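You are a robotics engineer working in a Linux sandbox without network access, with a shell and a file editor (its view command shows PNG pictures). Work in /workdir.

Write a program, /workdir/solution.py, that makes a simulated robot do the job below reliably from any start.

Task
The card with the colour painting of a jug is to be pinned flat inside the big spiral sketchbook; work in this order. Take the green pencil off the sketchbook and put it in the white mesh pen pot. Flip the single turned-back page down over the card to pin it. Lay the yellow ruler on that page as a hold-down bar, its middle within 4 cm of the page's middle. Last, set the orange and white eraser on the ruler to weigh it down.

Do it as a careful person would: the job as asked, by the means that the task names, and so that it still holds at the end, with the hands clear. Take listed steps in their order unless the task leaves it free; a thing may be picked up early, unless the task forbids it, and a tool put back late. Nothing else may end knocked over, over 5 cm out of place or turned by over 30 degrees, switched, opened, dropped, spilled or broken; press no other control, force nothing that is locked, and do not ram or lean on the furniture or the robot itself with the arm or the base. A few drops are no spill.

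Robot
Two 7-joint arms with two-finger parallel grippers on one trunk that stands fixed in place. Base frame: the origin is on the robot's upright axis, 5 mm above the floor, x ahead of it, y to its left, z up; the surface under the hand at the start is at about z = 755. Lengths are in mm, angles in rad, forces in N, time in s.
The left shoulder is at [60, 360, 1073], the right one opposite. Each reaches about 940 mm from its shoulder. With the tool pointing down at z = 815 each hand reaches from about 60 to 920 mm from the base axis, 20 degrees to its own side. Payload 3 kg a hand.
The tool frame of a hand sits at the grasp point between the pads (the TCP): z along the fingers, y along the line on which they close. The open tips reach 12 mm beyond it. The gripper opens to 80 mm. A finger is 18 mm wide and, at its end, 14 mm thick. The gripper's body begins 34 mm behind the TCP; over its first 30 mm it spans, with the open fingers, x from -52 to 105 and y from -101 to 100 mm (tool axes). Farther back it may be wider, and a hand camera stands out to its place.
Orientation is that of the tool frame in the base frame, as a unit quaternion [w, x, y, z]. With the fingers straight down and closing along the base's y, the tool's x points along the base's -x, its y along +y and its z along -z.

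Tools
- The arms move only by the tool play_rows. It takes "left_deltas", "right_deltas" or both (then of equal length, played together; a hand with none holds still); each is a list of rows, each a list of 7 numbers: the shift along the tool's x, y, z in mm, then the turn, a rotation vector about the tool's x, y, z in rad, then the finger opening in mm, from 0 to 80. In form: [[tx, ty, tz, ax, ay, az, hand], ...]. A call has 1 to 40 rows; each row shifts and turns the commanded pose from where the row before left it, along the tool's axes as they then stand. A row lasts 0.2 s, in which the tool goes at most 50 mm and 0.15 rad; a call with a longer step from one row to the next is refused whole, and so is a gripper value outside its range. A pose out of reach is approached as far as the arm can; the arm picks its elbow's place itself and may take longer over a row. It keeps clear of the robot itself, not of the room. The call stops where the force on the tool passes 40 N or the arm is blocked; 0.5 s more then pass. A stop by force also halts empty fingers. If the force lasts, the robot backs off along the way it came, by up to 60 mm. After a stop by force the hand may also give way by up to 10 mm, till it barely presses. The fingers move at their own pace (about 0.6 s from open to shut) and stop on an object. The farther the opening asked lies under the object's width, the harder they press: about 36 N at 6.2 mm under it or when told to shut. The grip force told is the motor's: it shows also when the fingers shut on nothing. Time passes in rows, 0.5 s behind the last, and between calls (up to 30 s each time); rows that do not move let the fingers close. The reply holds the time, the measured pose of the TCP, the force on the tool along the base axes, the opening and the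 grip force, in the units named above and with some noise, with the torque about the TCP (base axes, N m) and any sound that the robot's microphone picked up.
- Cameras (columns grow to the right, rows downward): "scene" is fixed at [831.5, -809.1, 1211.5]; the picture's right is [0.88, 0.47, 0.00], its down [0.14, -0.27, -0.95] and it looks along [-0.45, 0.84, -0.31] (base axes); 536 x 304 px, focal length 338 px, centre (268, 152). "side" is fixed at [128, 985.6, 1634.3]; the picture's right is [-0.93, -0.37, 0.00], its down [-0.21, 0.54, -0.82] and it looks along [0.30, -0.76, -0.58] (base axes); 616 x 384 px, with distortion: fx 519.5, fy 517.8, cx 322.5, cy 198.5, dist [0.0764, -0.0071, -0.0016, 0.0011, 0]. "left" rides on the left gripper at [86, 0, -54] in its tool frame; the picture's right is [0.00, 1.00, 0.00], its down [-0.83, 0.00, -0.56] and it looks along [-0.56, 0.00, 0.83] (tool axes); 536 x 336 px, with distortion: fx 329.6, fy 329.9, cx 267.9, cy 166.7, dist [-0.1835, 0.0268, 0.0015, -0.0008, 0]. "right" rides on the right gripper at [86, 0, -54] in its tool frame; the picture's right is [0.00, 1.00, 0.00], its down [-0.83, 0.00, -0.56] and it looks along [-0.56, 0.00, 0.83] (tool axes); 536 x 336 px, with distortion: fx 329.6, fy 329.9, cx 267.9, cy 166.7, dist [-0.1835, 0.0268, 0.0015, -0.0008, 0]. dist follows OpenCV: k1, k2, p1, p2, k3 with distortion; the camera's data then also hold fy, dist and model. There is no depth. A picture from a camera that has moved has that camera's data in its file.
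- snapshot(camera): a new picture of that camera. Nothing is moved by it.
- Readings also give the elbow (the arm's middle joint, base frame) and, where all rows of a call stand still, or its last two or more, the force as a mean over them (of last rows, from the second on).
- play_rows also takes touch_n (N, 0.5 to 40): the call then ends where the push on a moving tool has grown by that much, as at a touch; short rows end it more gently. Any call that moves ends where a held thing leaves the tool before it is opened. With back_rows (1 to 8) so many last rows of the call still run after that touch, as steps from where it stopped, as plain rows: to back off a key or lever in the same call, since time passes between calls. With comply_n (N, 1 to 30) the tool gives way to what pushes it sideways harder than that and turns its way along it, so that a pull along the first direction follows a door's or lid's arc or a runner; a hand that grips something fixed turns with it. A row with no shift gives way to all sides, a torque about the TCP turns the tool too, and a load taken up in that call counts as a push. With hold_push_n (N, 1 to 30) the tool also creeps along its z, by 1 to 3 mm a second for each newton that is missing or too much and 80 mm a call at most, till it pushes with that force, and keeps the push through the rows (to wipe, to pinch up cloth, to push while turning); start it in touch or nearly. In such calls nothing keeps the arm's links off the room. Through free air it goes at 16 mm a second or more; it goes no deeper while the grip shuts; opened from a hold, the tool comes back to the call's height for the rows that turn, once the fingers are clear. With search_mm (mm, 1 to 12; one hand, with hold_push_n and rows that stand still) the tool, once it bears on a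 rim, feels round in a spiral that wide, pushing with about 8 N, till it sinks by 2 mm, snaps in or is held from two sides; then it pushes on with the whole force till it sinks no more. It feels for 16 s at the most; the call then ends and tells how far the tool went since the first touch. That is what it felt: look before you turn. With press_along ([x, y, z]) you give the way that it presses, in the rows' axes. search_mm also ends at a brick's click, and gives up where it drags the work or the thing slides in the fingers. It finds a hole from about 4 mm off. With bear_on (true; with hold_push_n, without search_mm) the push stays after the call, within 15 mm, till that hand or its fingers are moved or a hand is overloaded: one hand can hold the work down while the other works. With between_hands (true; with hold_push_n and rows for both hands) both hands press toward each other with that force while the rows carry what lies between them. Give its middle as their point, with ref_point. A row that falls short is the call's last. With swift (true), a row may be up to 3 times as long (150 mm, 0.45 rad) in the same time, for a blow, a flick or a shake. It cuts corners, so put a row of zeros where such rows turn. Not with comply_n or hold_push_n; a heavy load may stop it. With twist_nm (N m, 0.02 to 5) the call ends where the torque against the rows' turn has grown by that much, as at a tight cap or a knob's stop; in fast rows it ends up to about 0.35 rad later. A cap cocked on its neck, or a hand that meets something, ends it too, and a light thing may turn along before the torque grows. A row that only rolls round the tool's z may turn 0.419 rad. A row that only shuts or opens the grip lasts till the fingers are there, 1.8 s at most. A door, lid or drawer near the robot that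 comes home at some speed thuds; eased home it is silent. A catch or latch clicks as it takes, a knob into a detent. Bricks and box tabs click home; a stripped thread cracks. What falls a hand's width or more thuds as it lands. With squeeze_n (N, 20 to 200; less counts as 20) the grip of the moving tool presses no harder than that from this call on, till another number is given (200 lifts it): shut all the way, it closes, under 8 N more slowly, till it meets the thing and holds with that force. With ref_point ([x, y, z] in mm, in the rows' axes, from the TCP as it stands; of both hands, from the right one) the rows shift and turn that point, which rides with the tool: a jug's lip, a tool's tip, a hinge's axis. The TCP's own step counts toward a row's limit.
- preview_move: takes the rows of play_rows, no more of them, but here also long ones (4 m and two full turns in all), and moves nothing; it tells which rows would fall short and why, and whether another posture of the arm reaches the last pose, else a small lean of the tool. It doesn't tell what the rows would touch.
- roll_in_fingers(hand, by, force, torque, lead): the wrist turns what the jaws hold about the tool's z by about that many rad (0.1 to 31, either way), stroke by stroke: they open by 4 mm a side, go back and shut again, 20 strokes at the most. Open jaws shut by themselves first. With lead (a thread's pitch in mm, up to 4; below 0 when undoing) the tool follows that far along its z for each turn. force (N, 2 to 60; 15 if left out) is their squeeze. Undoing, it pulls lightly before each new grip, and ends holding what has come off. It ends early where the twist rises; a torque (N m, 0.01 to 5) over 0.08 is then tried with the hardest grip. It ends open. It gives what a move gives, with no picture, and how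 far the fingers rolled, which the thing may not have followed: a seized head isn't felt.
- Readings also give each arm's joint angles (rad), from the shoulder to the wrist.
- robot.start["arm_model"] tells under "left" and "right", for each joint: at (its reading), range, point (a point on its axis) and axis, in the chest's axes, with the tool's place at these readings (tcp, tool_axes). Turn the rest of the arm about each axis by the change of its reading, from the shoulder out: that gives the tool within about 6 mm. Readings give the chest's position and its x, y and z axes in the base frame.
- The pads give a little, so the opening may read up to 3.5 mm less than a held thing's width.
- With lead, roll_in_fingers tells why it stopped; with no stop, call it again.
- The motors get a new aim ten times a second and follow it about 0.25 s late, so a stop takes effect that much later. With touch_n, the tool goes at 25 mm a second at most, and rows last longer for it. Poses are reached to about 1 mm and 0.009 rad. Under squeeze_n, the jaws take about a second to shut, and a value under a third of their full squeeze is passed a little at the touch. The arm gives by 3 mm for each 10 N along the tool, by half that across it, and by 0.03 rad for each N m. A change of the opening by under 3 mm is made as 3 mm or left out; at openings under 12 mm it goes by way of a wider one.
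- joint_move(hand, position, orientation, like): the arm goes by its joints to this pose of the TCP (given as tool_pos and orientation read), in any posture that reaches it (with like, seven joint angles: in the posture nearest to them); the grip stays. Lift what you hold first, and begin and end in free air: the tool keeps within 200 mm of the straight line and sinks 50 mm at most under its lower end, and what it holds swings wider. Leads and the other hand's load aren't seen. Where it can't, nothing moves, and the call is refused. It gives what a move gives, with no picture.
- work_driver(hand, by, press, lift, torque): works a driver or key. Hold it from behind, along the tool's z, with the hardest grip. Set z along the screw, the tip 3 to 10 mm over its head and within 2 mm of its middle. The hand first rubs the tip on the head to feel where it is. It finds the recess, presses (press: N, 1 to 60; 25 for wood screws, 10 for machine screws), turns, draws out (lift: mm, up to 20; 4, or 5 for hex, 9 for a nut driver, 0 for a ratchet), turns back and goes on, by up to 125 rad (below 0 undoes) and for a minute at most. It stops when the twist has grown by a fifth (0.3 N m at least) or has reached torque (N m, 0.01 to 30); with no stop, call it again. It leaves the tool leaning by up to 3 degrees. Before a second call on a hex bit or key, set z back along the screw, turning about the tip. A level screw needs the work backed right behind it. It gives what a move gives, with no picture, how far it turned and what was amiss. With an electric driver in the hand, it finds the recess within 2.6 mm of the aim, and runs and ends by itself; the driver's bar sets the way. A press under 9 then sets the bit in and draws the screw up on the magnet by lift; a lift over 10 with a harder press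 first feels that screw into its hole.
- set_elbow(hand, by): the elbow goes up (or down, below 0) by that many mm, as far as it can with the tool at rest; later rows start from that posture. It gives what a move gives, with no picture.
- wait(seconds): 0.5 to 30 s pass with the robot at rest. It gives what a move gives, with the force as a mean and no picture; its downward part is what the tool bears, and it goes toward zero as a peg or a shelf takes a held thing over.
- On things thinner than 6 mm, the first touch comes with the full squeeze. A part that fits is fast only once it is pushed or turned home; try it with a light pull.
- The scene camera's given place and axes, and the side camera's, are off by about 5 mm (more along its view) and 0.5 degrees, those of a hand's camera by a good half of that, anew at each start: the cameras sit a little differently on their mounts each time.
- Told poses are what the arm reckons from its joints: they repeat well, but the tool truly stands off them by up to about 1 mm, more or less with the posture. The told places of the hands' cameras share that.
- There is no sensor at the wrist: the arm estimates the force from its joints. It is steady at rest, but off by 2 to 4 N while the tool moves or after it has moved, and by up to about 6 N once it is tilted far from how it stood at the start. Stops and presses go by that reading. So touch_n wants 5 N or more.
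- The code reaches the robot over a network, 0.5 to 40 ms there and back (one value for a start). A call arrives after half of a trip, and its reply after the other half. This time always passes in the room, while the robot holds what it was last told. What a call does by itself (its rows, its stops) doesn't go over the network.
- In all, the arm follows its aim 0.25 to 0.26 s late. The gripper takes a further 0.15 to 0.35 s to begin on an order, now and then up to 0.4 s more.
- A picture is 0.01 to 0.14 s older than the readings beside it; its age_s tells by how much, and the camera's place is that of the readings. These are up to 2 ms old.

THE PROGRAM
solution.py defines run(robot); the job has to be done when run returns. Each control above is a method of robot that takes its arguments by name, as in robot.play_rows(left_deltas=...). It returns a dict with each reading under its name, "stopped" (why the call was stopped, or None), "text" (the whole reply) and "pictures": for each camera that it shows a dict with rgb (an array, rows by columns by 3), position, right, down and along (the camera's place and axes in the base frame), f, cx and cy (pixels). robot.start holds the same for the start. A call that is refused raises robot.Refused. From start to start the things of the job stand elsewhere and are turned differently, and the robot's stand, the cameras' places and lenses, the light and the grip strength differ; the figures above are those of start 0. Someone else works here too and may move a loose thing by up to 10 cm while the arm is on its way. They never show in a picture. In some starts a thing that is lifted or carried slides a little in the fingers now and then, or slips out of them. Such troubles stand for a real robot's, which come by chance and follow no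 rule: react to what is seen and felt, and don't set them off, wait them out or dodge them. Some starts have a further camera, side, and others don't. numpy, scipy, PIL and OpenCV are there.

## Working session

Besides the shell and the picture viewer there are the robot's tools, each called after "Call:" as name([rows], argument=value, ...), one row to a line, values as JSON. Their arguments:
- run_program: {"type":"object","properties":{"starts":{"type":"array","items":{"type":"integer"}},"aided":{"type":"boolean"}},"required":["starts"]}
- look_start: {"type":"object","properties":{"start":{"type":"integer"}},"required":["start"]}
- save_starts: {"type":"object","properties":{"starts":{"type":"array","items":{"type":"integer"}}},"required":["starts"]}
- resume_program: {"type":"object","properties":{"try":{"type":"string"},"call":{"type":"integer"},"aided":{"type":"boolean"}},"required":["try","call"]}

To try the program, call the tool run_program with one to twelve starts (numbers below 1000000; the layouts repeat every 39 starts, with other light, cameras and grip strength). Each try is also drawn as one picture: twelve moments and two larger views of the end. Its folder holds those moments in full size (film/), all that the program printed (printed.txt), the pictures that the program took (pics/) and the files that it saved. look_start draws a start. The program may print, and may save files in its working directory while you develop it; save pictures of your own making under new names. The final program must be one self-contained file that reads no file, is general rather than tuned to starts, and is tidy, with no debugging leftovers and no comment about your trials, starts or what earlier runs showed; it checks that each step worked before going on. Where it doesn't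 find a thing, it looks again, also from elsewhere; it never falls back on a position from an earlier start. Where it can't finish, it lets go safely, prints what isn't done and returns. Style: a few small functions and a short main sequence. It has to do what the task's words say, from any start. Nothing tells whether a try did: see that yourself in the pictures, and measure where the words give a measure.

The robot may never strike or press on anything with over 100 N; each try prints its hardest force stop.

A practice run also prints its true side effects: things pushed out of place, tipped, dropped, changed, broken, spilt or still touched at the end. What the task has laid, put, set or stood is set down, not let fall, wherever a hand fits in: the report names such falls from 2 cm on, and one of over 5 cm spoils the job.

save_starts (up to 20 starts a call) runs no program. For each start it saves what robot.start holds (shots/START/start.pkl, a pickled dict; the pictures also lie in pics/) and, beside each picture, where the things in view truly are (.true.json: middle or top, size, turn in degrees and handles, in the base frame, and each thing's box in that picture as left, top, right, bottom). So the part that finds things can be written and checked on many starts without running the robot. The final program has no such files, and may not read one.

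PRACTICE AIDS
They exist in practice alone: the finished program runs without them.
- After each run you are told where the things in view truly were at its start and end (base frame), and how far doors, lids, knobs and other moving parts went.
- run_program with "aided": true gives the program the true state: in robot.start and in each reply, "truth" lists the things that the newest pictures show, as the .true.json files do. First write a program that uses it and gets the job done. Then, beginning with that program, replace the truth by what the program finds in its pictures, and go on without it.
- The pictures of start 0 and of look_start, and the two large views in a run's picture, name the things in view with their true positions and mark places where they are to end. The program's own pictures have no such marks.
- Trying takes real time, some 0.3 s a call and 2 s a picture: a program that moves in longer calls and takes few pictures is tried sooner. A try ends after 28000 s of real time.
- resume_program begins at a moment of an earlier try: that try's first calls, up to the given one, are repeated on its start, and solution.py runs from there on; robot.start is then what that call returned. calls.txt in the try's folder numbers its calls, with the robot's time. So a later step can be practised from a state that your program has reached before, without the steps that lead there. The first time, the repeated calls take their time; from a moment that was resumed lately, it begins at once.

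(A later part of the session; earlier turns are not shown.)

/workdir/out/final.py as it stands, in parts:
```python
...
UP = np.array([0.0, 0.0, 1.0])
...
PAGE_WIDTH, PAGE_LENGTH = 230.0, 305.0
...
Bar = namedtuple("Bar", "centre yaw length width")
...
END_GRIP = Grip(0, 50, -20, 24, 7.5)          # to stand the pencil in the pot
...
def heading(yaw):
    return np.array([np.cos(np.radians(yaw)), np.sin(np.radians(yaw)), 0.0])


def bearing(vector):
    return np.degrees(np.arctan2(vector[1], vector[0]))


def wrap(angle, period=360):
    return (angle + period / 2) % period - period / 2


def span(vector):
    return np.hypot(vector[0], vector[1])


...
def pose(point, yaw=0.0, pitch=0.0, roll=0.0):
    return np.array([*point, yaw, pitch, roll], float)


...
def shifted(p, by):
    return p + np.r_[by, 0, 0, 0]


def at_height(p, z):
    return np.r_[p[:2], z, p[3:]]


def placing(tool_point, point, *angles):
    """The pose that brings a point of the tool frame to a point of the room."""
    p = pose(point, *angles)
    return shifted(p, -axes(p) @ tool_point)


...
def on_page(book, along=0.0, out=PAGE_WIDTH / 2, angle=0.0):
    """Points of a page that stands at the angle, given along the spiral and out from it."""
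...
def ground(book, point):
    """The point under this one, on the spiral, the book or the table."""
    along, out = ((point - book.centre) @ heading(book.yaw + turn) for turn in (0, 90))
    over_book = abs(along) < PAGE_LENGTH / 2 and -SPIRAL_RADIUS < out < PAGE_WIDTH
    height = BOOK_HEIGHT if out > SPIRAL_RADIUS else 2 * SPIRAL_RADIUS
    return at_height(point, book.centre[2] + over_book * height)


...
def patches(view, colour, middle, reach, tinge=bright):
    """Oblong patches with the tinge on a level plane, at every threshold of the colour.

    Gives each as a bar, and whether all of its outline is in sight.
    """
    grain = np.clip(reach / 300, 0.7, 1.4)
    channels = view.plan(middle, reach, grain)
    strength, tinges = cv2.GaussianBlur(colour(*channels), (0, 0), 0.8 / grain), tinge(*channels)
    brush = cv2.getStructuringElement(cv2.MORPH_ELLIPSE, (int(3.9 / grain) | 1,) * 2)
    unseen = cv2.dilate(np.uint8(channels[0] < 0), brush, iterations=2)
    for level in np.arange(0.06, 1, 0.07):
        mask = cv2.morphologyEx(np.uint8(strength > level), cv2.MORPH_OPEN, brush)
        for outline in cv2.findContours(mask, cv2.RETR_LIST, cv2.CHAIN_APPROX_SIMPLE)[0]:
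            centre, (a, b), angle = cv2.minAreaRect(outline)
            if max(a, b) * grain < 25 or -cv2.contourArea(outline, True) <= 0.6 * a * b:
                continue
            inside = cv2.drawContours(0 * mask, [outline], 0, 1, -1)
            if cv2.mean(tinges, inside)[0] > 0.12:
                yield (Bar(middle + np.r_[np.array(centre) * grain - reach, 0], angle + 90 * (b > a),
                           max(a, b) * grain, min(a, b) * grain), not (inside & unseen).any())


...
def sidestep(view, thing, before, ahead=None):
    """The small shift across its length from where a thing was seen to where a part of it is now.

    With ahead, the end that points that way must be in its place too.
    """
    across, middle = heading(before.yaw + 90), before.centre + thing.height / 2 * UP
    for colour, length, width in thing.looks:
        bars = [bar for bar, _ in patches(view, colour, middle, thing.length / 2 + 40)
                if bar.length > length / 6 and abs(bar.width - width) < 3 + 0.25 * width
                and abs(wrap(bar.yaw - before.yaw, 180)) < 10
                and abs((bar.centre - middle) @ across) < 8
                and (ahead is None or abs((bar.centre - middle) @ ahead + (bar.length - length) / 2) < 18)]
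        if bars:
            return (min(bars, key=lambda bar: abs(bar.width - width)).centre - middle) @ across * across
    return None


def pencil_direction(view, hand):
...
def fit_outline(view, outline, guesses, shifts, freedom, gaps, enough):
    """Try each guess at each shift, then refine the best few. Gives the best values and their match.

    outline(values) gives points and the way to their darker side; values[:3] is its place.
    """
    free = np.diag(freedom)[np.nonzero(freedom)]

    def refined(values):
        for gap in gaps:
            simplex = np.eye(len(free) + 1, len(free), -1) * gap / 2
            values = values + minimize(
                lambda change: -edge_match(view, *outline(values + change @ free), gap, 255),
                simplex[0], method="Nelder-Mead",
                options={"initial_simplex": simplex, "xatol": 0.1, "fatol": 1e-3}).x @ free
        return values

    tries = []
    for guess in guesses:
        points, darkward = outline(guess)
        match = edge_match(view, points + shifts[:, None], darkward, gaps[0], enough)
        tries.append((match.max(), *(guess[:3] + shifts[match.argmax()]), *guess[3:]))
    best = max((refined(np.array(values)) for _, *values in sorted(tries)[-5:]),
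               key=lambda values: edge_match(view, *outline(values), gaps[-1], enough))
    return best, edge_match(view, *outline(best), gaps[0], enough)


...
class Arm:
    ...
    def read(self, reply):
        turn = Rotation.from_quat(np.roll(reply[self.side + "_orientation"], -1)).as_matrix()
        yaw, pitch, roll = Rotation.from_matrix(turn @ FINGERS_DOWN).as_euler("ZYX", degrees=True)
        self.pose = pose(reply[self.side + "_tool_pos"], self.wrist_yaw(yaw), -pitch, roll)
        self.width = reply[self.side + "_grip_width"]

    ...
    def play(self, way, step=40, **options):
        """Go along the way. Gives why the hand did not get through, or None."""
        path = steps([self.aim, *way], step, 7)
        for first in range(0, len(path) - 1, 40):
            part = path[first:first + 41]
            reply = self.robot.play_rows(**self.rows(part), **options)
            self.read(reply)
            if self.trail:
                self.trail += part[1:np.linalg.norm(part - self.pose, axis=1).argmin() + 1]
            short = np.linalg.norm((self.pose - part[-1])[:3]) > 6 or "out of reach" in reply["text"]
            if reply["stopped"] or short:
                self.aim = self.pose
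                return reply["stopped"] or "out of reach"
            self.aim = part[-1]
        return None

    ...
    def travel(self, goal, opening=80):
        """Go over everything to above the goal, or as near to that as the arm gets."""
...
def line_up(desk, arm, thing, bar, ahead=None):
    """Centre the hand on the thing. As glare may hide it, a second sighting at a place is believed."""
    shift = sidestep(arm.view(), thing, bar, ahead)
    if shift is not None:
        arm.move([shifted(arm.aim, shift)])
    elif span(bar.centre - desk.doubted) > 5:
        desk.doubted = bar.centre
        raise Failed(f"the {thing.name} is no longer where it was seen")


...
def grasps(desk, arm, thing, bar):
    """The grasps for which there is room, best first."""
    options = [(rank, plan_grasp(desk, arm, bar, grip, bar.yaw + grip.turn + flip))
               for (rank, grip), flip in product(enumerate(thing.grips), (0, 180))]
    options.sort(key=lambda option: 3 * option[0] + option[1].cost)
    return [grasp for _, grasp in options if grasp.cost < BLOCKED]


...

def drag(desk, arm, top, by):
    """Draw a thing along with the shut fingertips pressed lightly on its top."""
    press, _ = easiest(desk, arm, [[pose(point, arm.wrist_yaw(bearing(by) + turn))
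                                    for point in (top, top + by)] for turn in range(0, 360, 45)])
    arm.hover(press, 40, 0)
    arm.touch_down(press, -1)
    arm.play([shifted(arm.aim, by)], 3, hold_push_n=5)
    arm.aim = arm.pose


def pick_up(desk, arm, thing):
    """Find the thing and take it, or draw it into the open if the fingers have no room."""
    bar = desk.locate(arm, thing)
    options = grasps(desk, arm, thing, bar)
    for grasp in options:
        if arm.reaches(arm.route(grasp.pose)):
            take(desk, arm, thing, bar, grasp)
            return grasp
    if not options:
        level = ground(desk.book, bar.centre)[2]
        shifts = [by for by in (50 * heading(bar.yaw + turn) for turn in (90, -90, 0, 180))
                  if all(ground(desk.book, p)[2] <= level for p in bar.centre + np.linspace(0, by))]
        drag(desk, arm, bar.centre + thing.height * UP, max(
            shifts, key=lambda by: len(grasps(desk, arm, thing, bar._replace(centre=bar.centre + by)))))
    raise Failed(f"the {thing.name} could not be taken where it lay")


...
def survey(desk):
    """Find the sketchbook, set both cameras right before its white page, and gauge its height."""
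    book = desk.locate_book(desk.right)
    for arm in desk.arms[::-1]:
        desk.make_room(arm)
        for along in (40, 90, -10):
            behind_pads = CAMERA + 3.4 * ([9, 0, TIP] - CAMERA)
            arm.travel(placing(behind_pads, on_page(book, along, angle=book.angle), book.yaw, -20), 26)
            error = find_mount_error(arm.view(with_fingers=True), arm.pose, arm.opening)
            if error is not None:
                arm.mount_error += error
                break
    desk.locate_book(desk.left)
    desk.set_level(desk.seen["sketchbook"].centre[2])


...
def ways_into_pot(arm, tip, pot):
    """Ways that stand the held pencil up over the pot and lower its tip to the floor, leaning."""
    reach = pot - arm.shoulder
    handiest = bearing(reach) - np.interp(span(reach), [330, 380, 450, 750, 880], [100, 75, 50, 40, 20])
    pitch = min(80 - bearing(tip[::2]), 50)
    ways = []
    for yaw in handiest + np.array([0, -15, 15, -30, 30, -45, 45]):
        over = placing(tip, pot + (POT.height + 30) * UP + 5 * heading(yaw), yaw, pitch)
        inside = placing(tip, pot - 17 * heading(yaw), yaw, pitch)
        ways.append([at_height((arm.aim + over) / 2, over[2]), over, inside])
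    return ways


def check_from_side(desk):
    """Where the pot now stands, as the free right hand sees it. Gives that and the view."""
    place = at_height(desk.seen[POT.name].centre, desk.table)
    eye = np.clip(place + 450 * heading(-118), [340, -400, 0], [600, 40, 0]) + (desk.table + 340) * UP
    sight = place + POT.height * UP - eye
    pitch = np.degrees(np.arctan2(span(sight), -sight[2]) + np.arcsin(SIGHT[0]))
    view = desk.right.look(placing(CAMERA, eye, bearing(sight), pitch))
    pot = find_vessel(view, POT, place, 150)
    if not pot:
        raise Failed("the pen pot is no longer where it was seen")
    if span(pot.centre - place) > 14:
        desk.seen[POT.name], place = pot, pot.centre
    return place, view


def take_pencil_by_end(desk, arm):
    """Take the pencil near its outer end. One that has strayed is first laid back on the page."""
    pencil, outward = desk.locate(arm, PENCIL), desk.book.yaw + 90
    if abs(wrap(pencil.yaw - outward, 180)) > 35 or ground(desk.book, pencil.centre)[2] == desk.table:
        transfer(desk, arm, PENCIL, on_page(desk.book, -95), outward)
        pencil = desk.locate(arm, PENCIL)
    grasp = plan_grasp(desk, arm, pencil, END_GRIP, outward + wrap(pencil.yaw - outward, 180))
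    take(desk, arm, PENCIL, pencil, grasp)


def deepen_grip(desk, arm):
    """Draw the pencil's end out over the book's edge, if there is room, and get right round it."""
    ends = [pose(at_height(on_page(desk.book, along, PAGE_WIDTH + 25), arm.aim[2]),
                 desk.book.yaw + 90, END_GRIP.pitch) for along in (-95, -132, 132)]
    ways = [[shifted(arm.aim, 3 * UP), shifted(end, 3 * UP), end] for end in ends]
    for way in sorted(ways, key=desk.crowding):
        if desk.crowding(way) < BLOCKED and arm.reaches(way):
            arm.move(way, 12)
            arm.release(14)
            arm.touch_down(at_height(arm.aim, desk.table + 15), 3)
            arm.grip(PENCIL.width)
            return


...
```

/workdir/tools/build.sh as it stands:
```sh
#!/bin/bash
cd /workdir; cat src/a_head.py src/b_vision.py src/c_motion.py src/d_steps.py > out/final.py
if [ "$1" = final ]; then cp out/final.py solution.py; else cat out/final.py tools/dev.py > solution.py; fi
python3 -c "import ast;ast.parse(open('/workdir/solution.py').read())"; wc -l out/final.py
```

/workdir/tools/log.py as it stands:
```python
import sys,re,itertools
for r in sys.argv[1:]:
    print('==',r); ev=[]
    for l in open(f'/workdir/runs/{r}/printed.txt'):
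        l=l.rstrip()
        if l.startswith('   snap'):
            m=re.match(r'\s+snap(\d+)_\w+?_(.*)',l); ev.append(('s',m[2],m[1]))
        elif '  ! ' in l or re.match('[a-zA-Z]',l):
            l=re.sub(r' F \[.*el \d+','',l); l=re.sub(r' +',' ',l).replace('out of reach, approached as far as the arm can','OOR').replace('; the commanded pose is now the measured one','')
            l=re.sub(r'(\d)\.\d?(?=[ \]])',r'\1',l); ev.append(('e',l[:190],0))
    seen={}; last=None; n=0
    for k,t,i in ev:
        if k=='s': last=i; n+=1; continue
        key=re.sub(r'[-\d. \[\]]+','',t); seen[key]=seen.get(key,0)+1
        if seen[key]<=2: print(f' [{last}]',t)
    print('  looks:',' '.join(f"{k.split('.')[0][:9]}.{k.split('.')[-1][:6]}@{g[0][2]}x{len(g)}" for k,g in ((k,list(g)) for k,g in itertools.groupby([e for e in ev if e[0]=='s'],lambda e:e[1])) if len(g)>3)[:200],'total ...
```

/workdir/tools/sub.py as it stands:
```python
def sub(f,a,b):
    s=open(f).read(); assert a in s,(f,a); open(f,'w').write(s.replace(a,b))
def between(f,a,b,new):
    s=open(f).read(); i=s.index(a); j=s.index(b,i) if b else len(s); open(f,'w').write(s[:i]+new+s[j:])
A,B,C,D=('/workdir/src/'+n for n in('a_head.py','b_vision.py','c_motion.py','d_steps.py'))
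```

View /workdir/out/m.png

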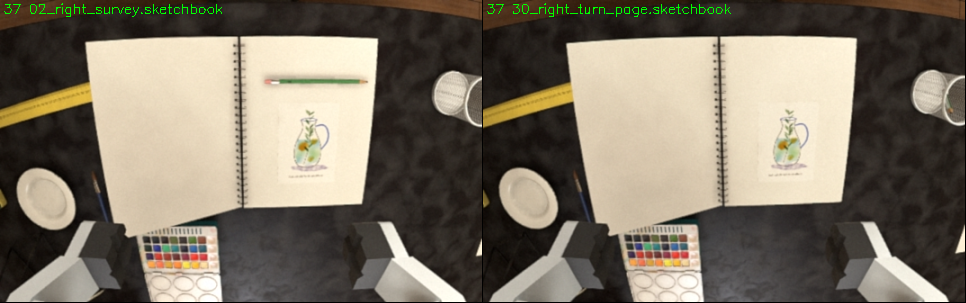

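```bash
cd /workdir && PYTHONPATH=tools python3 - <<'E'
from sub import *
sub(B,'''                yield (Bar(middle + np.r_[np.array(centre) * grain - reach, 0], angle + 90 * (b > a),
                           max(a, b) * grain, min(a, b) * grain), not (inside & unseen).any())
''','''                place = middle + np.r_[np.array(centre) * grain - reach, 0]
                bar = Bar(place, angle + 90 * (b > a), max(a, b) * grain, min(a, b) * grain)
                yield bar, not (inside & unseen).any()
''')
sub(B,'''                and (ahead is None or abs((bar.centre - middle) @ ahead + (bar.length - length) / 2) < 18)]
        if bars:
            return (min(bars, key=lambda bar: abs(bar.width - width)).centre - middle) @ across * across
''','''                and (ahead is None
                     or abs((bar.centre - middle) @ ahead + (bar.length - length) / 2) < 18)]
        if bars:
            best = min(bars, key=lambda bar: abs(bar.width - width))
            return (best.centre - middle) @ across * across
''')
sub(B,'then refine the best few. Gives the best values and their match.','then refine the best few. Gives the values and their match.')
sub(C,'''            short = np.linalg.norm((self.pose - part[-1])[:3]) > 6 or "out of reach" in reply["text"]
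            if reply["stopped"] or short:
''','''            shortfall = np.linalg.norm((self.pose - part[-1])[:3])
            if reply["stopped"] or shortfall > 7 or "out of reach" in reply["text"]:
''')
sub(C,'''"""Centre the hand on the thing. As glare may hide it, a second sighting at a place is believed."""''',
 '''"""Centre the hand on the thing. Glare may hide it, so a second sighting there is believed."""''')
sub(C,'''    if not options:
        level = ground(desk.book, bar.centre)[2]
        shifts = [by for by in (50 * heading(bar.yaw + turn) for turn in (90, -90, 0, 180))
                  if all(ground(desk.book, p)[2] <= level for p in bar.centre + np.linspace(0, by))]
        drag(desk, arm, bar.centre + thing.height * UP, max(
            shifts, key=lambda by: len(grasps(desk, arm, thing, bar._replace(centre=bar.centre + by)))))
''','''    if not options:
        drag_clear(desk, arm, thing, bar)
''')
sub(C,'''def drag(desk, arm, top, by):
    """Draw a thing along with the shut fingertips pressed lightly on its top."""
''','''def drag_clear(desk, arm, thing, bar):
    """Draw a thing into the open with the shut fingertips pressed lightly on its top."""
    top, level = bar.centre + thing.height * UP, ground(desk.book, bar.centre)[2]
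    shifts = [by for by in (50 * heading(bar.yaw + turn) for turn in (90, -90, 0, 180))
              if all(ground(desk.book, p)[2] <= level for p in bar.centre + np.linspace(0, by))]
    by = max(shifts,
             key=lambda by: len(grasps(desk, arm, thing, bar._replace(centre=bar.centre + by))))
''')
sub(C,'''"""Find the thing and take it, or draw it into the open if the fingers have no room."""''','''"""Find the thing and take it. Gives the grasp."""''')
sub(D,'''            arm.travel(placing(behind_pads, on_page(book, along, angle=book.angle), book.yaw, -20), 26)
''','''            paper = on_page(book, along, angle=book.angle)
            arm.travel(placing(behind_pads, paper, book.yaw, -20), 26)
''')
sub(D,'''    handiest = bearing(reach) - np.interp(span(reach), [330, 380, 450, 750, 880], [100, 75, 50, 40, 20])
''','''    inward = np.interp(span(reach), [330, 380, 450, 750, 880], [100, 75, 50, 40, 20])
''')
sub(D,'for yaw in handiest +','for yaw in bearing(reach) - inward +')
sub(D,'''    eye = np.clip(place + 450 * heading(-118), [340, -400, 0], [600, 40, 0]) + (desk.table + 340) * UP
''','''    aside = np.clip(place + 450 * heading(-118), [340, -400, 0], [600, 40, 0])
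    eye = at_height(aside, desk.table + 340)
''')
sub(D,'''    if abs(wrap(pencil.yaw - outward, 180)) > 35 or ground(desk.book, pencil.centre)[2] == desk.table:
''','''    on_table = ground(desk.book, pencil.centre)[2] == desk.table
    if on_table or abs(wrap(pencil.yaw - outward, 180)) > 35:
''')
sub(D,'''    ends = [pose(at_height(on_page(desk.book, along, PAGE_WIDTH + 25), arm.aim[2]),
                 desk.book.yaw + 90, END_GRIP.pitch) for along in (-95, -132, 132)]
    ways = [[shifted(arm.aim, 3 * UP), shifted(end, 3 * UP), end] for end in ends]
''','''    ways = []
    for along, lift in ((-95, 3), (-132, 3), (132, 15)):      # the last one passes over the card
        outside = at_height(on_page(desk.book, along, PAGE_WIDTH + 25), arm.aim[2])
        end = pose(outside, desk.book.yaw + 90, END_GRIP.pitch)
        ways.append([shifted(arm.aim, lift * UP), shifted(end, lift * UP), end])
''')
E
sed -i "s/'drag',/'drag_clear',/" tools/dev.py; tools/build.sh; awk 'length>100' out/final.py; python3 - <<'E'
import ast,re,collections
s=open('/workdir/out/final.py').read(); t=ast.parse(s)
names=[n.name for n in ast.walk(t) if isinstance(n,(ast.FunctionDef,ast.ClassDef))]+[n.id for n in ast.walk(t) if isinstance(n,ast.Name) and isinstance(n.ctx,ast.Store)]
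print([n for n in set(names) if len(re.findall(r'\b'+n+r'\b',s))<2])
E
```

```text
930 out/final.py
['run']
```

Call:
run_program(starts=[37,26,62,66,43,45,46,58,65,76])

```text
start 37: the program ran to its end; ended at 361 s after 241 calls; force stops 0; side effects: none; picture: runs/021_start37/film.png
truly, at the start (base frame, mm): pencil middle [422.0, 78.0, 774.0], turned 91.0 degrees; pen pot middle [432.0, 346.0, 807.0], turned 130.0 degrees; top sketchbook page middle [508.0, -150.0, 820.0], turned to 151.7 degrees (shut 0.0, open 178.0); ruler middle [466.0, -458.0, 759.0], turned 101.0 degrees; spiral sketchbook middle [503.0, 64.0, 768.0], turned 91.0 degrees; eraser middle [507.0, 487.0, 764.0], turned -121.0 degrees; rinse cup middle [614.0, -208.0, 796.0], turned 91.0 degrees
truly, at the end (base frame, mm): pencil middle [437.0, 331.0, 834.0], turned -77.0 degrees; pen pot middle [432.0, 346.0, 807.0], turned 130.0 degrees; top sketchbook page middle [503.0, 70.0, 772.0], turned to 0.4 degrees (shut 0.0, open 178.0); ruler middle [502.0, 69.0, 773.0], turned 2.0 degrees; spiral sketchbook middle [503.0, 64.0, 768.0], turned 91.0 degrees; eraser middle [499.0, 69.0, 780.0], turned -179.0 degrees; black drawing pen middle [545.0, -760.0, 763.0], turned 91.0 degrees
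truly, parts that move: top sketchbook page turns from 0 (shut) to 178 (open) degrees: 151.7 at the start, 0.4 to 151.7 on the way, 0.4 at the end

start 26: the program ran to its end; ended at 267 s after 172 calls; force stops 0; side effects: none; picture: runs/021_start26/film.png
truly, at the start (base frame, mm): pencil middle [382.0, 10.0, 771.0], turned 92.0 degrees; pen pot middle [573.0, 488.0, 803.0], turned -50.0 degrees; top sketchbook page middle [472.0, -216.0, 816.0], turned to 151.7 degrees (shut 0.0, open 178.0); ruler middle [360.0, -484.0, 756.0], turned -27.0 degrees; spiral sketchbook middle [462.0, -2.0, 764.0], turned 92.0 degrees; eraser middle [303.0, 244.0, 760.0], turned 101.0 degrees; rinse cup middle [579.0, -272.0, 792.0], turned 92.0 degrees; used umber paint pan middle [692.0, -223.0, 769.0], turned -88.0 degrees; used sap green paint pan middle [691.0, -204.0, 769.0], turned -88.0 degrees; used olive paint pan middle [693.0, -241.0, 769.0], turned -88.0 degrees; used sienna paint pan middle [690.0, -186.0, 769.0], turned -88.0 degrees; used sepia paint pan middle [694.0, -260.0, 769.0], turned -88.0 degrees; used slate paint pan middle [694.0, -278.0, 769.0], turned -88.0 degrees; used indigo paint pan middle [713.0, -222.0, 769.0], turned -88.0 degrees; used sky blue paint pan middle [712.0, -203.0, 769.0], turned -88.0 degrees; used turquoise paint pan middle [713.0, -240.0, 769.0], turned -88.0 degrees
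truly, at the end (base frame, mm): pencil middle [587.0, 480.0, 830.0], turned -34.0 degrees; pen pot middle [573.0, 488.0, 803.0], turned -50.0 degrees; top sketchbook page middle [462.0, 6.0, 768.0], turned to 0.4 degrees (shut 0.0, open 178.0); ruler middle [455.0, 4.0, 769.0], turned -178.0 degrees; spiral sketchbook middle [463.0, 1.0, 764.0], turned 92.0 degrees; eraser middle [450.0, 4.0, 777.0], turned -178.0 degrees
truly, parts that move: top sketchbook page turns from 0 (shut) to 178 (open) degrees: 151.7 at the start, 0.4 to 151.7 on the way, 0.4 at the end

start 62: the program ran to its end; ended at 282 s after 173 calls; force stops 0; side effects: none; picture: runs/021_start62/film.png
truly, at the start (base frame, mm): pencil middle [500.0, 87.0, 781.0], turned 85.0 degrees; pen pot middle [468.0, 375.0, 813.0], turned -172.0 degrees; top sketchbook page middle [558.0, -149.0, 826.0], turned to 151.7 degrees (shut 0.0, open 178.0); ruler middle [469.0, -371.0, 766.0], turned -116.0 degrees; spiral sketchbook middle [578.0, 64.0, 774.0], turned 85.0 degrees; eraser middle [631.0, 403.0, 770.0], turned 180.0 degrees; rinse cup middle [657.0, -219.0, 802.0], turned 85.0 degrees; painted jug card middle [608.0, 67.0, 777.0], turned 85.0 degrees
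truly, at the end (base frame, mm): pencil middle [477.0, 362.0, 840.0], turned -61.0 degrees; pen pot middle [468.0, 375.0, 813.0], turned -172.0 degrees; top sketchbook page middle [579.0, 71.0, 778.0], turned to 0.4 degrees (shut 0.0, open 178.0); ruler middle [580.0, 69.0, 779.0], turned 174.0 degrees; spiral sketchbook middle [579.0, 66.0, 774.0], turned 84.0 degrees; eraser middle [577.0, 69.0, 787.0], turned 174.0 degrees; black drawing pen middle [523.0, -759.0, 770.0], turned 85.0 degrees
truly, parts that move: top sketchbook page turns from 0 (shut) to 178 (open) degrees: 151.7 at the start, 0.4 to 151.7 on the way, 0.4 at the end

start 66: the program ran to its end; ended at 264 s after 164 calls; force stops 0; side effects: none; picture: runs/021_start66/film.png
truly, at the start (base frame, mm): pencil middle [453.0, 58.0, 781.0], turned 84.0 degrees; pen pot middle [547.0, 260.0, 814.0], turned 30.0 degrees; top sketchbook page middle [510.0, -178.0, 827.0], turned to 151.7 degrees (shut 0.0, open 178.0); ruler middle [388.0, -503.0, 766.0], turned -82.0 degrees; spiral sketchbook middle [532.0, 35.0, 774.0], turned 84.0 degrees; eraser middle [548.0, 473.0, 770.0], turned 60.0 degrees; rinse cup middle [608.0, -249.0, 802.0], turned 84.0 degrees; used sap green paint pan middle [729.0, -198.0, 780.0], turned -96.0 degrees; used umber paint pan middle [727.0, -216.0, 780.0], turned -96.0 degrees; used sienna paint pan middle [731.0, -179.0, 780.0], turned -96.0 degrees; used olive paint pan middle [725.0, -235.0, 780.0], turned -96.0 degrees; used sepia paint pan middle [723.0, -253.0, 780.0], turned -96.0 degrees; used slate paint pan middle [722.0, -272.0, 780.0], turned -96.0 degrees; used sky blue paint pan middle [750.0, -200.0, 780.0], turned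 -96.0 degrees; used indigo paint pan middle [748.0, -218.0, 780.0], turned -96.0 degrees; used teal paint pan middle [751.0, -181.0, 780.0], turned -96.0 degrees
truly, at the end (base frame, mm): pencil middle [556.0, 246.0, 840.0], turned -59.0 degrees; pen pot middle [547.0, 260.0, 814.0], turned 30.0 degrees; top sketchbook page middle [532.0, 41.0, 778.0], turned to 0.4 degrees (shut 0.0, open 178.0); ruler middle [531.0, 38.0, 780.0], turned 174.0 degrees; spiral sketchbook middle [532.0, 35.0, 774.0], turned 84.0 degrees; eraser middle [523.0, 38.0, 787.0], turned 175.0 degrees; black drawing pen middle [471.0, -788.0, 770.0], turned 84.0 degrees; black pen cap middle [525.0, -792.0, 771.0], turned 84.0 degrees
truly, parts that move: top sketchbook page turns from 0 (shut) to 178 (open) degrees: 151.7 at the start, 0.4 to 151.7 on the way, 0.4 at the end

start 43: the program ran to its end; ended at 283 s after 180 calls; force stops 0; side effects: none; picture: runs/021_start43/film.png
truly, at the start (base frame, mm): pencil middle [507.0, 81.0, 775.0], turned 91.0 degrees; pen pot middle [890.0, 318.0, 808.0], turned -73.0 degrees; top sketchbook page middle [591.0, -147.0, 821.0], turned to 151.7 degrees (shut 0.0, open 178.0); ruler middle [522.0, -446.0, 760.0], turned -47.0 degrees; spiral sketchbook middle [587.0, 67.0, 769.0], turned 91.0 degrees; eraser middle [552.0, 310.0, 765.0], turned 36.0 degrees; painted jug card middle [617.0, 73.0, 772.0], turned 91.0 degrees; rinse cup middle [697.0, -205.0, 797.0], turned 91.0 degrees
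truly, at the end (base frame, mm): pencil middle [902.0, 306.0, 835.0], turned -30.0 degrees; pen pot middle [890.0, 318.0, 808.0], turned -73.0 degrees; top sketchbook page middle [587.0, 74.0, 773.0], turned to 0.4 degrees (shut 0.0, open 178.0); ruler middle [588.0, 73.0, 774.0], turned -179.0 degrees; spiral sketchbook middle [587.0, 68.0, 769.0], turned 91.0 degrees; eraser middle [587.0, 71.0, 781.0], turned 1.0 degrees
truly, parts that move: top sketchbook page turns from 0 (shut) to 178 (open) degrees: 151.7 at the start, 0.4 to 151.7 on the way, 0.4 at the end; water mister trigger turns from 0 (shut) to 20 (open) degrees: -0 at the start, -0 to -0 on the way, -0 at the end

start 45: the program ran to its end; ended at 316 s after 207 calls; force stops 0; side effects: none; picture: runs/021_start45/film.png
truly, at the start (base frame, mm): pencil middle [482.0, 158.0, 783.0], turned 96.0 degrees; pen pot middle [844.0, 436.0, 815.0], turned 154.0 degrees; top sketchbook page middle [585.0, -62.0, 828.0], turned to 151.7 degrees (shut 0.0, open 178.0); ruler middle [434.0, -195.0, 768.0], turned -89.0 degrees; spiral sketchbook middle [563.0, 151.0, 776.0], turned 96.0 degrees; eraser middle [603.0, 430.0, 772.0], turned -136.0 degrees; painted jug card middle [592.0, 160.0, 779.0], turned 96.0 degrees
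truly, at the end (base frame, mm): pencil middle [860.0, 430.0, 842.0], turned -28.0 degrees; pen pot middle [844.0, 436.0, 815.0], turned 154.0 degrees; top sketchbook page middle [563.0, 156.0, 780.0], turned to 0.4 degrees (shut 0.0, open 178.0); ruler middle [564.0, 156.0, 782.0], turned -174.0 degrees; spiral sketchbook middle [563.0, 151.0, 776.0], turned 96.0 degrees; eraser middle [560.0, 156.0, 789.0], turned -175.0 degrees
truly, parts that move: top sketchbook page turns from 0 (shut) to 178 (open) degrees: 151.7 at the start, 0.4 to 151.7 on the way, 0.4 at the end; water mister trigger turns from 0 (shut) to 20 (open) degrees: -0 at the start, -0 to -0 on the way, -0 at the end

start 46: the program ran to its end; ended at 373 s after 248 calls; force stops 0; side effects: none; picture: runs/021_start46/film.png
truly, at the start (base frame, mm): pencil middle [407.0, 110.0, 778.0], turned 96.0 degrees; pen pot middle [742.0, 415.0, 811.0], turned -135.0 degrees; top sketchbook page middle [511.0, -109.0, 824.0], turned to 151.7 degrees (shut 0.0, open 178.0); ruler middle [421.0, -424.0, 763.0], turned -47.0 degrees; spiral sketchbook middle [488.0, 103.0, 771.0], turned 96.0 degrees; eraser middle [623.0, 370.0, 767.0], turned -141.0 degrees; rinse cup middle [622.0, -158.0, 799.0], turned 96.0 degrees; used olive paint pan middle [734.0, -120.0, 777.0], turned -84.0 degrees; used umber paint pan middle [732.0, -102.0, 777.0], turned -84.0 degrees; used sepia paint pan middle [736.0, -139.0, 777.0], turned -84.0 degrees; used sap green paint pan middle [730.0, -83.0, 777.0], turned -84.0 degrees; used slate paint pan middle [738.0, -157.0, 777.0], turned -84.0 degrees; used sienna paint pan middle [728.0, -65.0, 777.0], turned -84.0 degrees; used black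 paint pan middle [740.0, -176.0, 777.0], turned -84.0 degrees; used turquoise paint pan middle [754.0, -118.0, 777.0], turned -84.0 degrees; used indigo paint pan middle [752.0, -100.0, 777.0], turned -84.0 degrees
truly, at the end (base frame, mm): pencil middle [754.0, 402.0, 837.0], turned -39.0 degrees; pen pot middle [742.0, 415.0, 811.0], turned -135.0 degrees; top sketchbook page middle [488.0, 109.0, 775.0], turned to 0.4 degrees (shut 0.0, open 178.0); ruler middle [489.0, 108.0, 777.0], turned -174.0 degrees; spiral sketchbook middle [488.0, 103.0, 771.0], turned 96.0 degrees; eraser middle [486.0, 109.0, 784.0], turned -174.0 degrees
truly, parts that move: top sketchbook page turns from 0 (shut) to 178 (open) degrees: 151.7 at the start, 0.4 to 151.7 on the way, 0.4 at the end; water mister trigger turns from 0 (shut) to 20 (open) degrees: -0 at the start, -0 to -0 on the way, -0 at the end

start 58: the program ran to its end; ended at 248 s after 164 calls; force stops 0; side effects: none; picture: runs/021_start58/film.png
truly, at the start (base frame, mm): pencil middle [454.0, 94.0, 767.0], turned 96.0 degrees; pen pot middle [532.0, 305.0, 800.0], turned -143.0 degrees; top sketchbook page middle [556.0, -127.0, 813.0], turned to 151.7 degrees (shut 0.0, open 178.0); ruler middle [457.0, -208.0, 752.0], turned -155.0 degrees; spiral sketchbook middle [535.0, 86.0, 760.0], turned 96.0 degrees; eraser middle [518.0, 503.0, 757.0], turned -105.0 degrees; rinse cup middle [667.0, -177.0, 788.0], turned 96.0 degrees
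truly, at the end (base frame, mm): pencil middle [542.0, 292.0, 826.0], turned -54.0 degrees; pen pot middle [532.0, 305.0, 800.0], turned -143.0 degrees; top sketchbook page middle [535.0, 92.0, 764.0], turned to 0.4 degrees (shut 0.0, open 178.0); ruler middle [534.0, 91.0, 766.0], turned -174.0 degrees; spiral sketchbook middle [535.0, 86.0, 760.0], turned 96.0 degrees; eraser middle [532.0, 91.0, 773.0], turned 5.0 degrees
truly, parts that move: top sketchbook page turns from 0 (shut) to 178 (open) degrees: 151.7 at the start, 0.4 to 151.7 on the way, 0.4 at the end

start 65: the program ran to its end; ended at 299 s after 197 calls; force stops 0; side effects: none; picture: runs/021_start65/film.png
truly, at the start (base frame, mm): pencil middle [477.0, 114.0, 768.0], turned 92.0 degrees; pen pot middle [669.0, 593.0, 801.0], turned -50.0 degrees; top sketchbook page middle [567.0, -112.0, 814.0], turned to 151.7 degrees (shut 0.0, open 178.0); ruler middle [455.0, -380.0, 753.0], turned -27.0 degrees; spiral sketchbook middle [558.0, 102.0, 761.0], turned 92.0 degrees; eraser middle [398.0, 349.0, 757.0], turned 101.0 degrees; rinse cup middle [675.0, -168.0, 789.0], turned 92.0 degrees; used sienna paint pan middle [786.0, -81.0, 767.0], turned -88.0 degrees; used sap green paint pan middle [787.0, -100.0, 767.0], turned -88.0 degrees; used umber paint pan middle [788.0, -118.0, 767.0], turned -88.0 degrees; used olive paint pan middle [788.0, -137.0, 767.0], turned -88.0 degrees; used sepia paint pan middle [789.0, -156.0, 767.0], turned -88.0 degrees; used teal paint pan middle [807.0, -80.0, 767.0], turned -88.0 degrees; used sky blue paint pan middle [807.0, -99.0, 767.0], turned -88.0 degrees
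truly, at the end (base frame, mm): pencil middle [684.0, 588.0, 827.0], turned -16.0 degrees; pen pot middle [669.0, 593.0, 801.0], turned -50.0 degrees; top sketchbook page middle [558.0, 109.0, 765.0], turned to 0.4 degrees (shut 0.0, open 178.0); ruler middle [557.0, 105.0, 767.0], turned 2.0 degrees; spiral sketchbook middle [558.0, 103.0, 761.0], turned 92.0 degrees; eraser middle [552.0, 102.0, 774.0], turned -178.0 degrees
truly, parts that move: top sketchbook page turns from 0 (shut) to 178 (open) degrees: 151.7 at the start, 0.4 to 151.7 on the way, 0.4 at the end

start 76: the program ran to its end; ended at 294 s after 187 calls; force stops 0; side effects: none; picture: runs/021_start76/film.png
truly, at the start (base frame, mm): pencil middle [422.0, 78.0, 780.0], turned 91.0 degrees; pen pot middle [432.0, 346.0, 813.0], turned 130.0 degrees; top sketchbook page middle [508.0, -150.0, 826.0], turned to 151.7 degrees (shut 0.0, open 178.0); ruler middle [466.0, -458.0, 765.0], turned 101.0 degrees; spiral sketchbook middle [503.0, 64.0, 773.0], turned 91.0 degrees; eraser middle [507.0, 487.0, 770.0], turned -121.0 degrees; rinse cup middle [614.0, -208.0, 802.0], turned 91.0 degrees; used sienna paint pan middle [727.0, -124.0, 779.0], turned -89.0 degrees; used sap green paint pan middle [727.0, -142.0, 779.0], turned -89.0 degrees; used umber paint pan middle [728.0, -161.0, 779.0], turned -89.0 degrees; used olive paint pan middle [728.0, -180.0, 779.0], turned -89.0 degrees; used teal paint pan middle [748.0, -123.0, 779.0], turned -89.0 degrees; used sky blue paint pan middle [748.0, -142.0, 779.0], turned -89.0 degrees; used sepia paint pan middle [729.0, -198.0, 779.0], turned -89.0 degrees; used indigo paint pan middle [749.0, -160.0, 779.0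], turned -89.0 degrees; used turquoise paint pan middle [749.0, -179.0, 779.0], turned -89.0 degrees
truly, at the end (base frame, mm): pencil middle [436.0, 330.0, 839.0], turned -79.0 degrees; pen pot middle [432.0, 346.0, 813.0], turned 130.0 degrees; top sketchbook page middle [503.0, 69.0, 777.0], turned to 0.4 degrees (shut 0.0, open 178.0); ruler middle [497.0, 69.0, 779.0], turned 1.0 degrees; spiral sketchbook middle [503.0, 64.0, 773.0], turned 91.0 degrees; eraser middle [496.0, 69.0, 786.0], turned -179.0 degrees; black drawing pen middle [545.0, -760.0, 769.0], turned 91.0 degrees
truly, parts that move: top sketchbook page turns from 0 (shut) to 178 (open) degrees: 151.7 at the start, 0.4 to 151.7 on the way, 0.4 at the end
```

```bash
cd /workdir && rm -rf /tmp/src_021; cp -r src /tmp/src_021; python3 tools/log.py $(ls runs | grep ^021) | grep -v 'heard thud\|! stopped in row.*held thing' | sed 's/stopped in row.*held thing left the tool/LOST/' | cut -c1-170; for r in $(ls runs | grep '^021'); do echo -n "$r "; grep 'turn_page aim\|thud turn_page' runs/$r/printed.txt | sed -e 's/.*thud.*/THUD/' -e 's/^\([0-9]*\) t\([0-9.]*\).*F \(\[[^]]*\]\).*/\3/' | tr '\n' ' '; echo; done; grep -h 'heard' runs/021_*/printed.txt | awk '{print $3,$4}' | sort | uniq -c
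```

```text
== 021_start26
 [34] Done.
  looks:  total 35 repeats []
== 021_start37
 [11] pot_pencil: LOST
 [35] set_eraser: the eraser is no longer where it was seen
 [41] set_eraser: LOST
 [50] Done.
  looks:  total 51 repeats []
== 021_start43
 [37] Done.
  looks: pot_penci.pot@06x4 total 38 repeats []
== 021_start45
 [25] lay_ruler: LOST
 [42] Done.
  looks: pot_penci.pot@06x4 lay_ruler.ruler@27x4 total 43 repeats []
== 021_start46
 [25] lay_ruler: LOST
 [30] lay_ruler: LOST
 [47] Done.
  looks: pot_penci.pot@06x4 total 48 repeats [('trlay_rulercarryaimerr!stopped', 3), ('lay_ruler:stoppedinrow(rightha', 3)]
== 021_start58
 [34] Done.
  looks:  total 35 repeats []
== 021_start62
 [16]  ! preview turn_page right hand would fall short: row 20 (row 20: the arm is stretched; short by 15 mm and 0 rad; no clear posture reaches the last pose from here; 
 [34] Done.
  looks:  total 35 repeats []
== 021_start65
 [33] set_eraser: the eraser is no longer where it was seen
 [42] Done.
  looks: pot_penci.pot@06x4 total 43 repeats []
== 021_start66
 [34] Done.
  looks:  total 35 repeats []
== 021_start76
 [11] pot_pencil: the pencil is no longer where it was seen
 [39] Done.
  looks:  total 40 repeats []
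021_start26 [0.5, 1.9, 0.1] [0.3, 1.2, 1.7] [0.2, 1.3, 2.6] THUD [1.0, 0.4, 0.3] 
021_start37 [-1.3, -0.6, 0.6] [-2.5, 2.2, -0.2] [-3.2, -0.6, 2.9] THUD [-2.5, 2.2, -0.5] 
021_start43 [0.1, 0.9, -0.3] [0.5, 0.9, -0.2] [0.9, -0.2, 0.1] THUD [-0.1, -1.2, -1.3] 
021_start45 [-1.1, -0.3, -2.4] [1.2, 1.3, 1.3] [1.3, 1.4, 1.0] THUD [0.9, 0.4, 0.7] 
021_start46 [1.5, -0.3, -0.3] [1.2, 0.3, -0.5] [1.1, -0.3, 0.0] [1.7, -0.6, -0.9] 
021_start58 [0.2, 0.9, 1.6] [1.9, 0.4, 2.0] [0.4, 0.3, 1.6] [0.5, -1.8, 0.5] 
021_start62 [0.9, -0.1, 0.7] [-0.7, -0.8, -0.2] [0.5, 0.1, 0.5] THUD [0.2, -0.1, 0.3] 
021_start65 [2.9, -1.9, 2.1] [-0.6, -1.5, 1.5] [-0.5, -2.7, -0.6] [-1.6, -3.4, -1.8] 
021_start66 [-2.7, 0.5, -0.6] [-2.8, 0.2, -1.0] [-2.2, -0.3, 4.1] [0.1, 0.3, 0.7] 
021_start76 [0.4, 1.1, 2.4] [-1.8, 1.8, 1.8] [-1.4, 2.7, 0.7] THUD [-1.8, 0.4, 0.7] 
      6 thud turn_page
```

```bash
cd /workdir && tools/build.sh final && cmp solution.py out/final.py && grep -n 'open(\|pickle\|truth\|print(' solution.py; grep -n '#' solution.py | grep -v -- '-----' | cut -c1-130; md5sum solution.py; python3 -c "
import random; random.seed(7); s=random.sample(range(100,999999),24); print(s,[x%39 for x in s])"
```

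```text
930 out/final.py
911:            print(f"{action.__name__}: the result is not right yet")
913:            print(f"{action.__name__}: {reason}")
930:    print("Not done: " + "; ".join(name for name, _, _ in todo) if todo else "Done.")
17:TIP, PAD_THICKNESS = 12.0, 9.3                # the tips end that far beyond the TCP
18:GRIP_DEPTH = 8.3                              # leaves the ruler free under the eraser
20:HAND = np.array([[[-33, -103, -150], [33, 103, -34]],     # boxes in the tool frame: body,
21:                 [[-52, -22, -100], [110, 22, -34]],      # camera with its mount,
22:                 [[-48, -48, -290], [48, 48, -100]]])     # wrist
23:TABLE_ABOUT = 755.0                           # only for the first looks; the height is measured
25:LOOKOUTS = [(410, 380), (470, 0), (720, 360), (720, 0), (410, 660), (470, -250)]   # ahead, outward
28:FORK_OPENING = 44                             # of the fingers that turn the page
29:BLOCKED = 300                                 # the cost from which a pose counts as touching
33:Book = namedtuple("Book", "centre yaw angle")             # on the table under the spiral's middle
37:Grasp = namedtuple("Grasp", "cost pose grip centre")      # centre: of the underside, in the hand
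74:# A thing is carried at its lift, where its ends clear the book even if it tilts in the fingers.
75:# A look is a colour with the length and width of the patch that the thing shows in it.
76:# Looks and grips are listed best first.
80:END_GRIP = Grip(0, 50, -20, 24, 7.5)          # to stand the pencil in the pot
380:        self.trail = []                       # the way since the grasp, while something is held
381:        self.missed = []                      # poses that the arm has failed to reach
441:            self.aim = np.r_[self.pose[:3], self.aim[3:]]     # long moves drift a little
508:        self.seen, self.tall = {}, {}         # by name: the last sighting; points to keep clear of
509:        self.doubted = np.zeros(3)            # where a thing was last missed from close by
747:    for along, lift in ((-95, 3), (-132, 3), (132, 15)):      # the last one passes over the card
d527b88ec6aa00d4d88b61d123bb9543  solution.py
[339663, 994008, 158276, 414102, 682654, 50731, 76054, 861268, 562013, 98802, 383552, 611197, 60916, 953993, 532184, 225227, 39417, 90222, 454810, 438585, 73348, 252453, 95219, 577914] [12, 15, 14, 0, 37, 31, 4, 31, 23, 15, 26, 28, 37, 14, 29, 2, 27, 15, 31, 30, 28, 6, 20, 12]
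```

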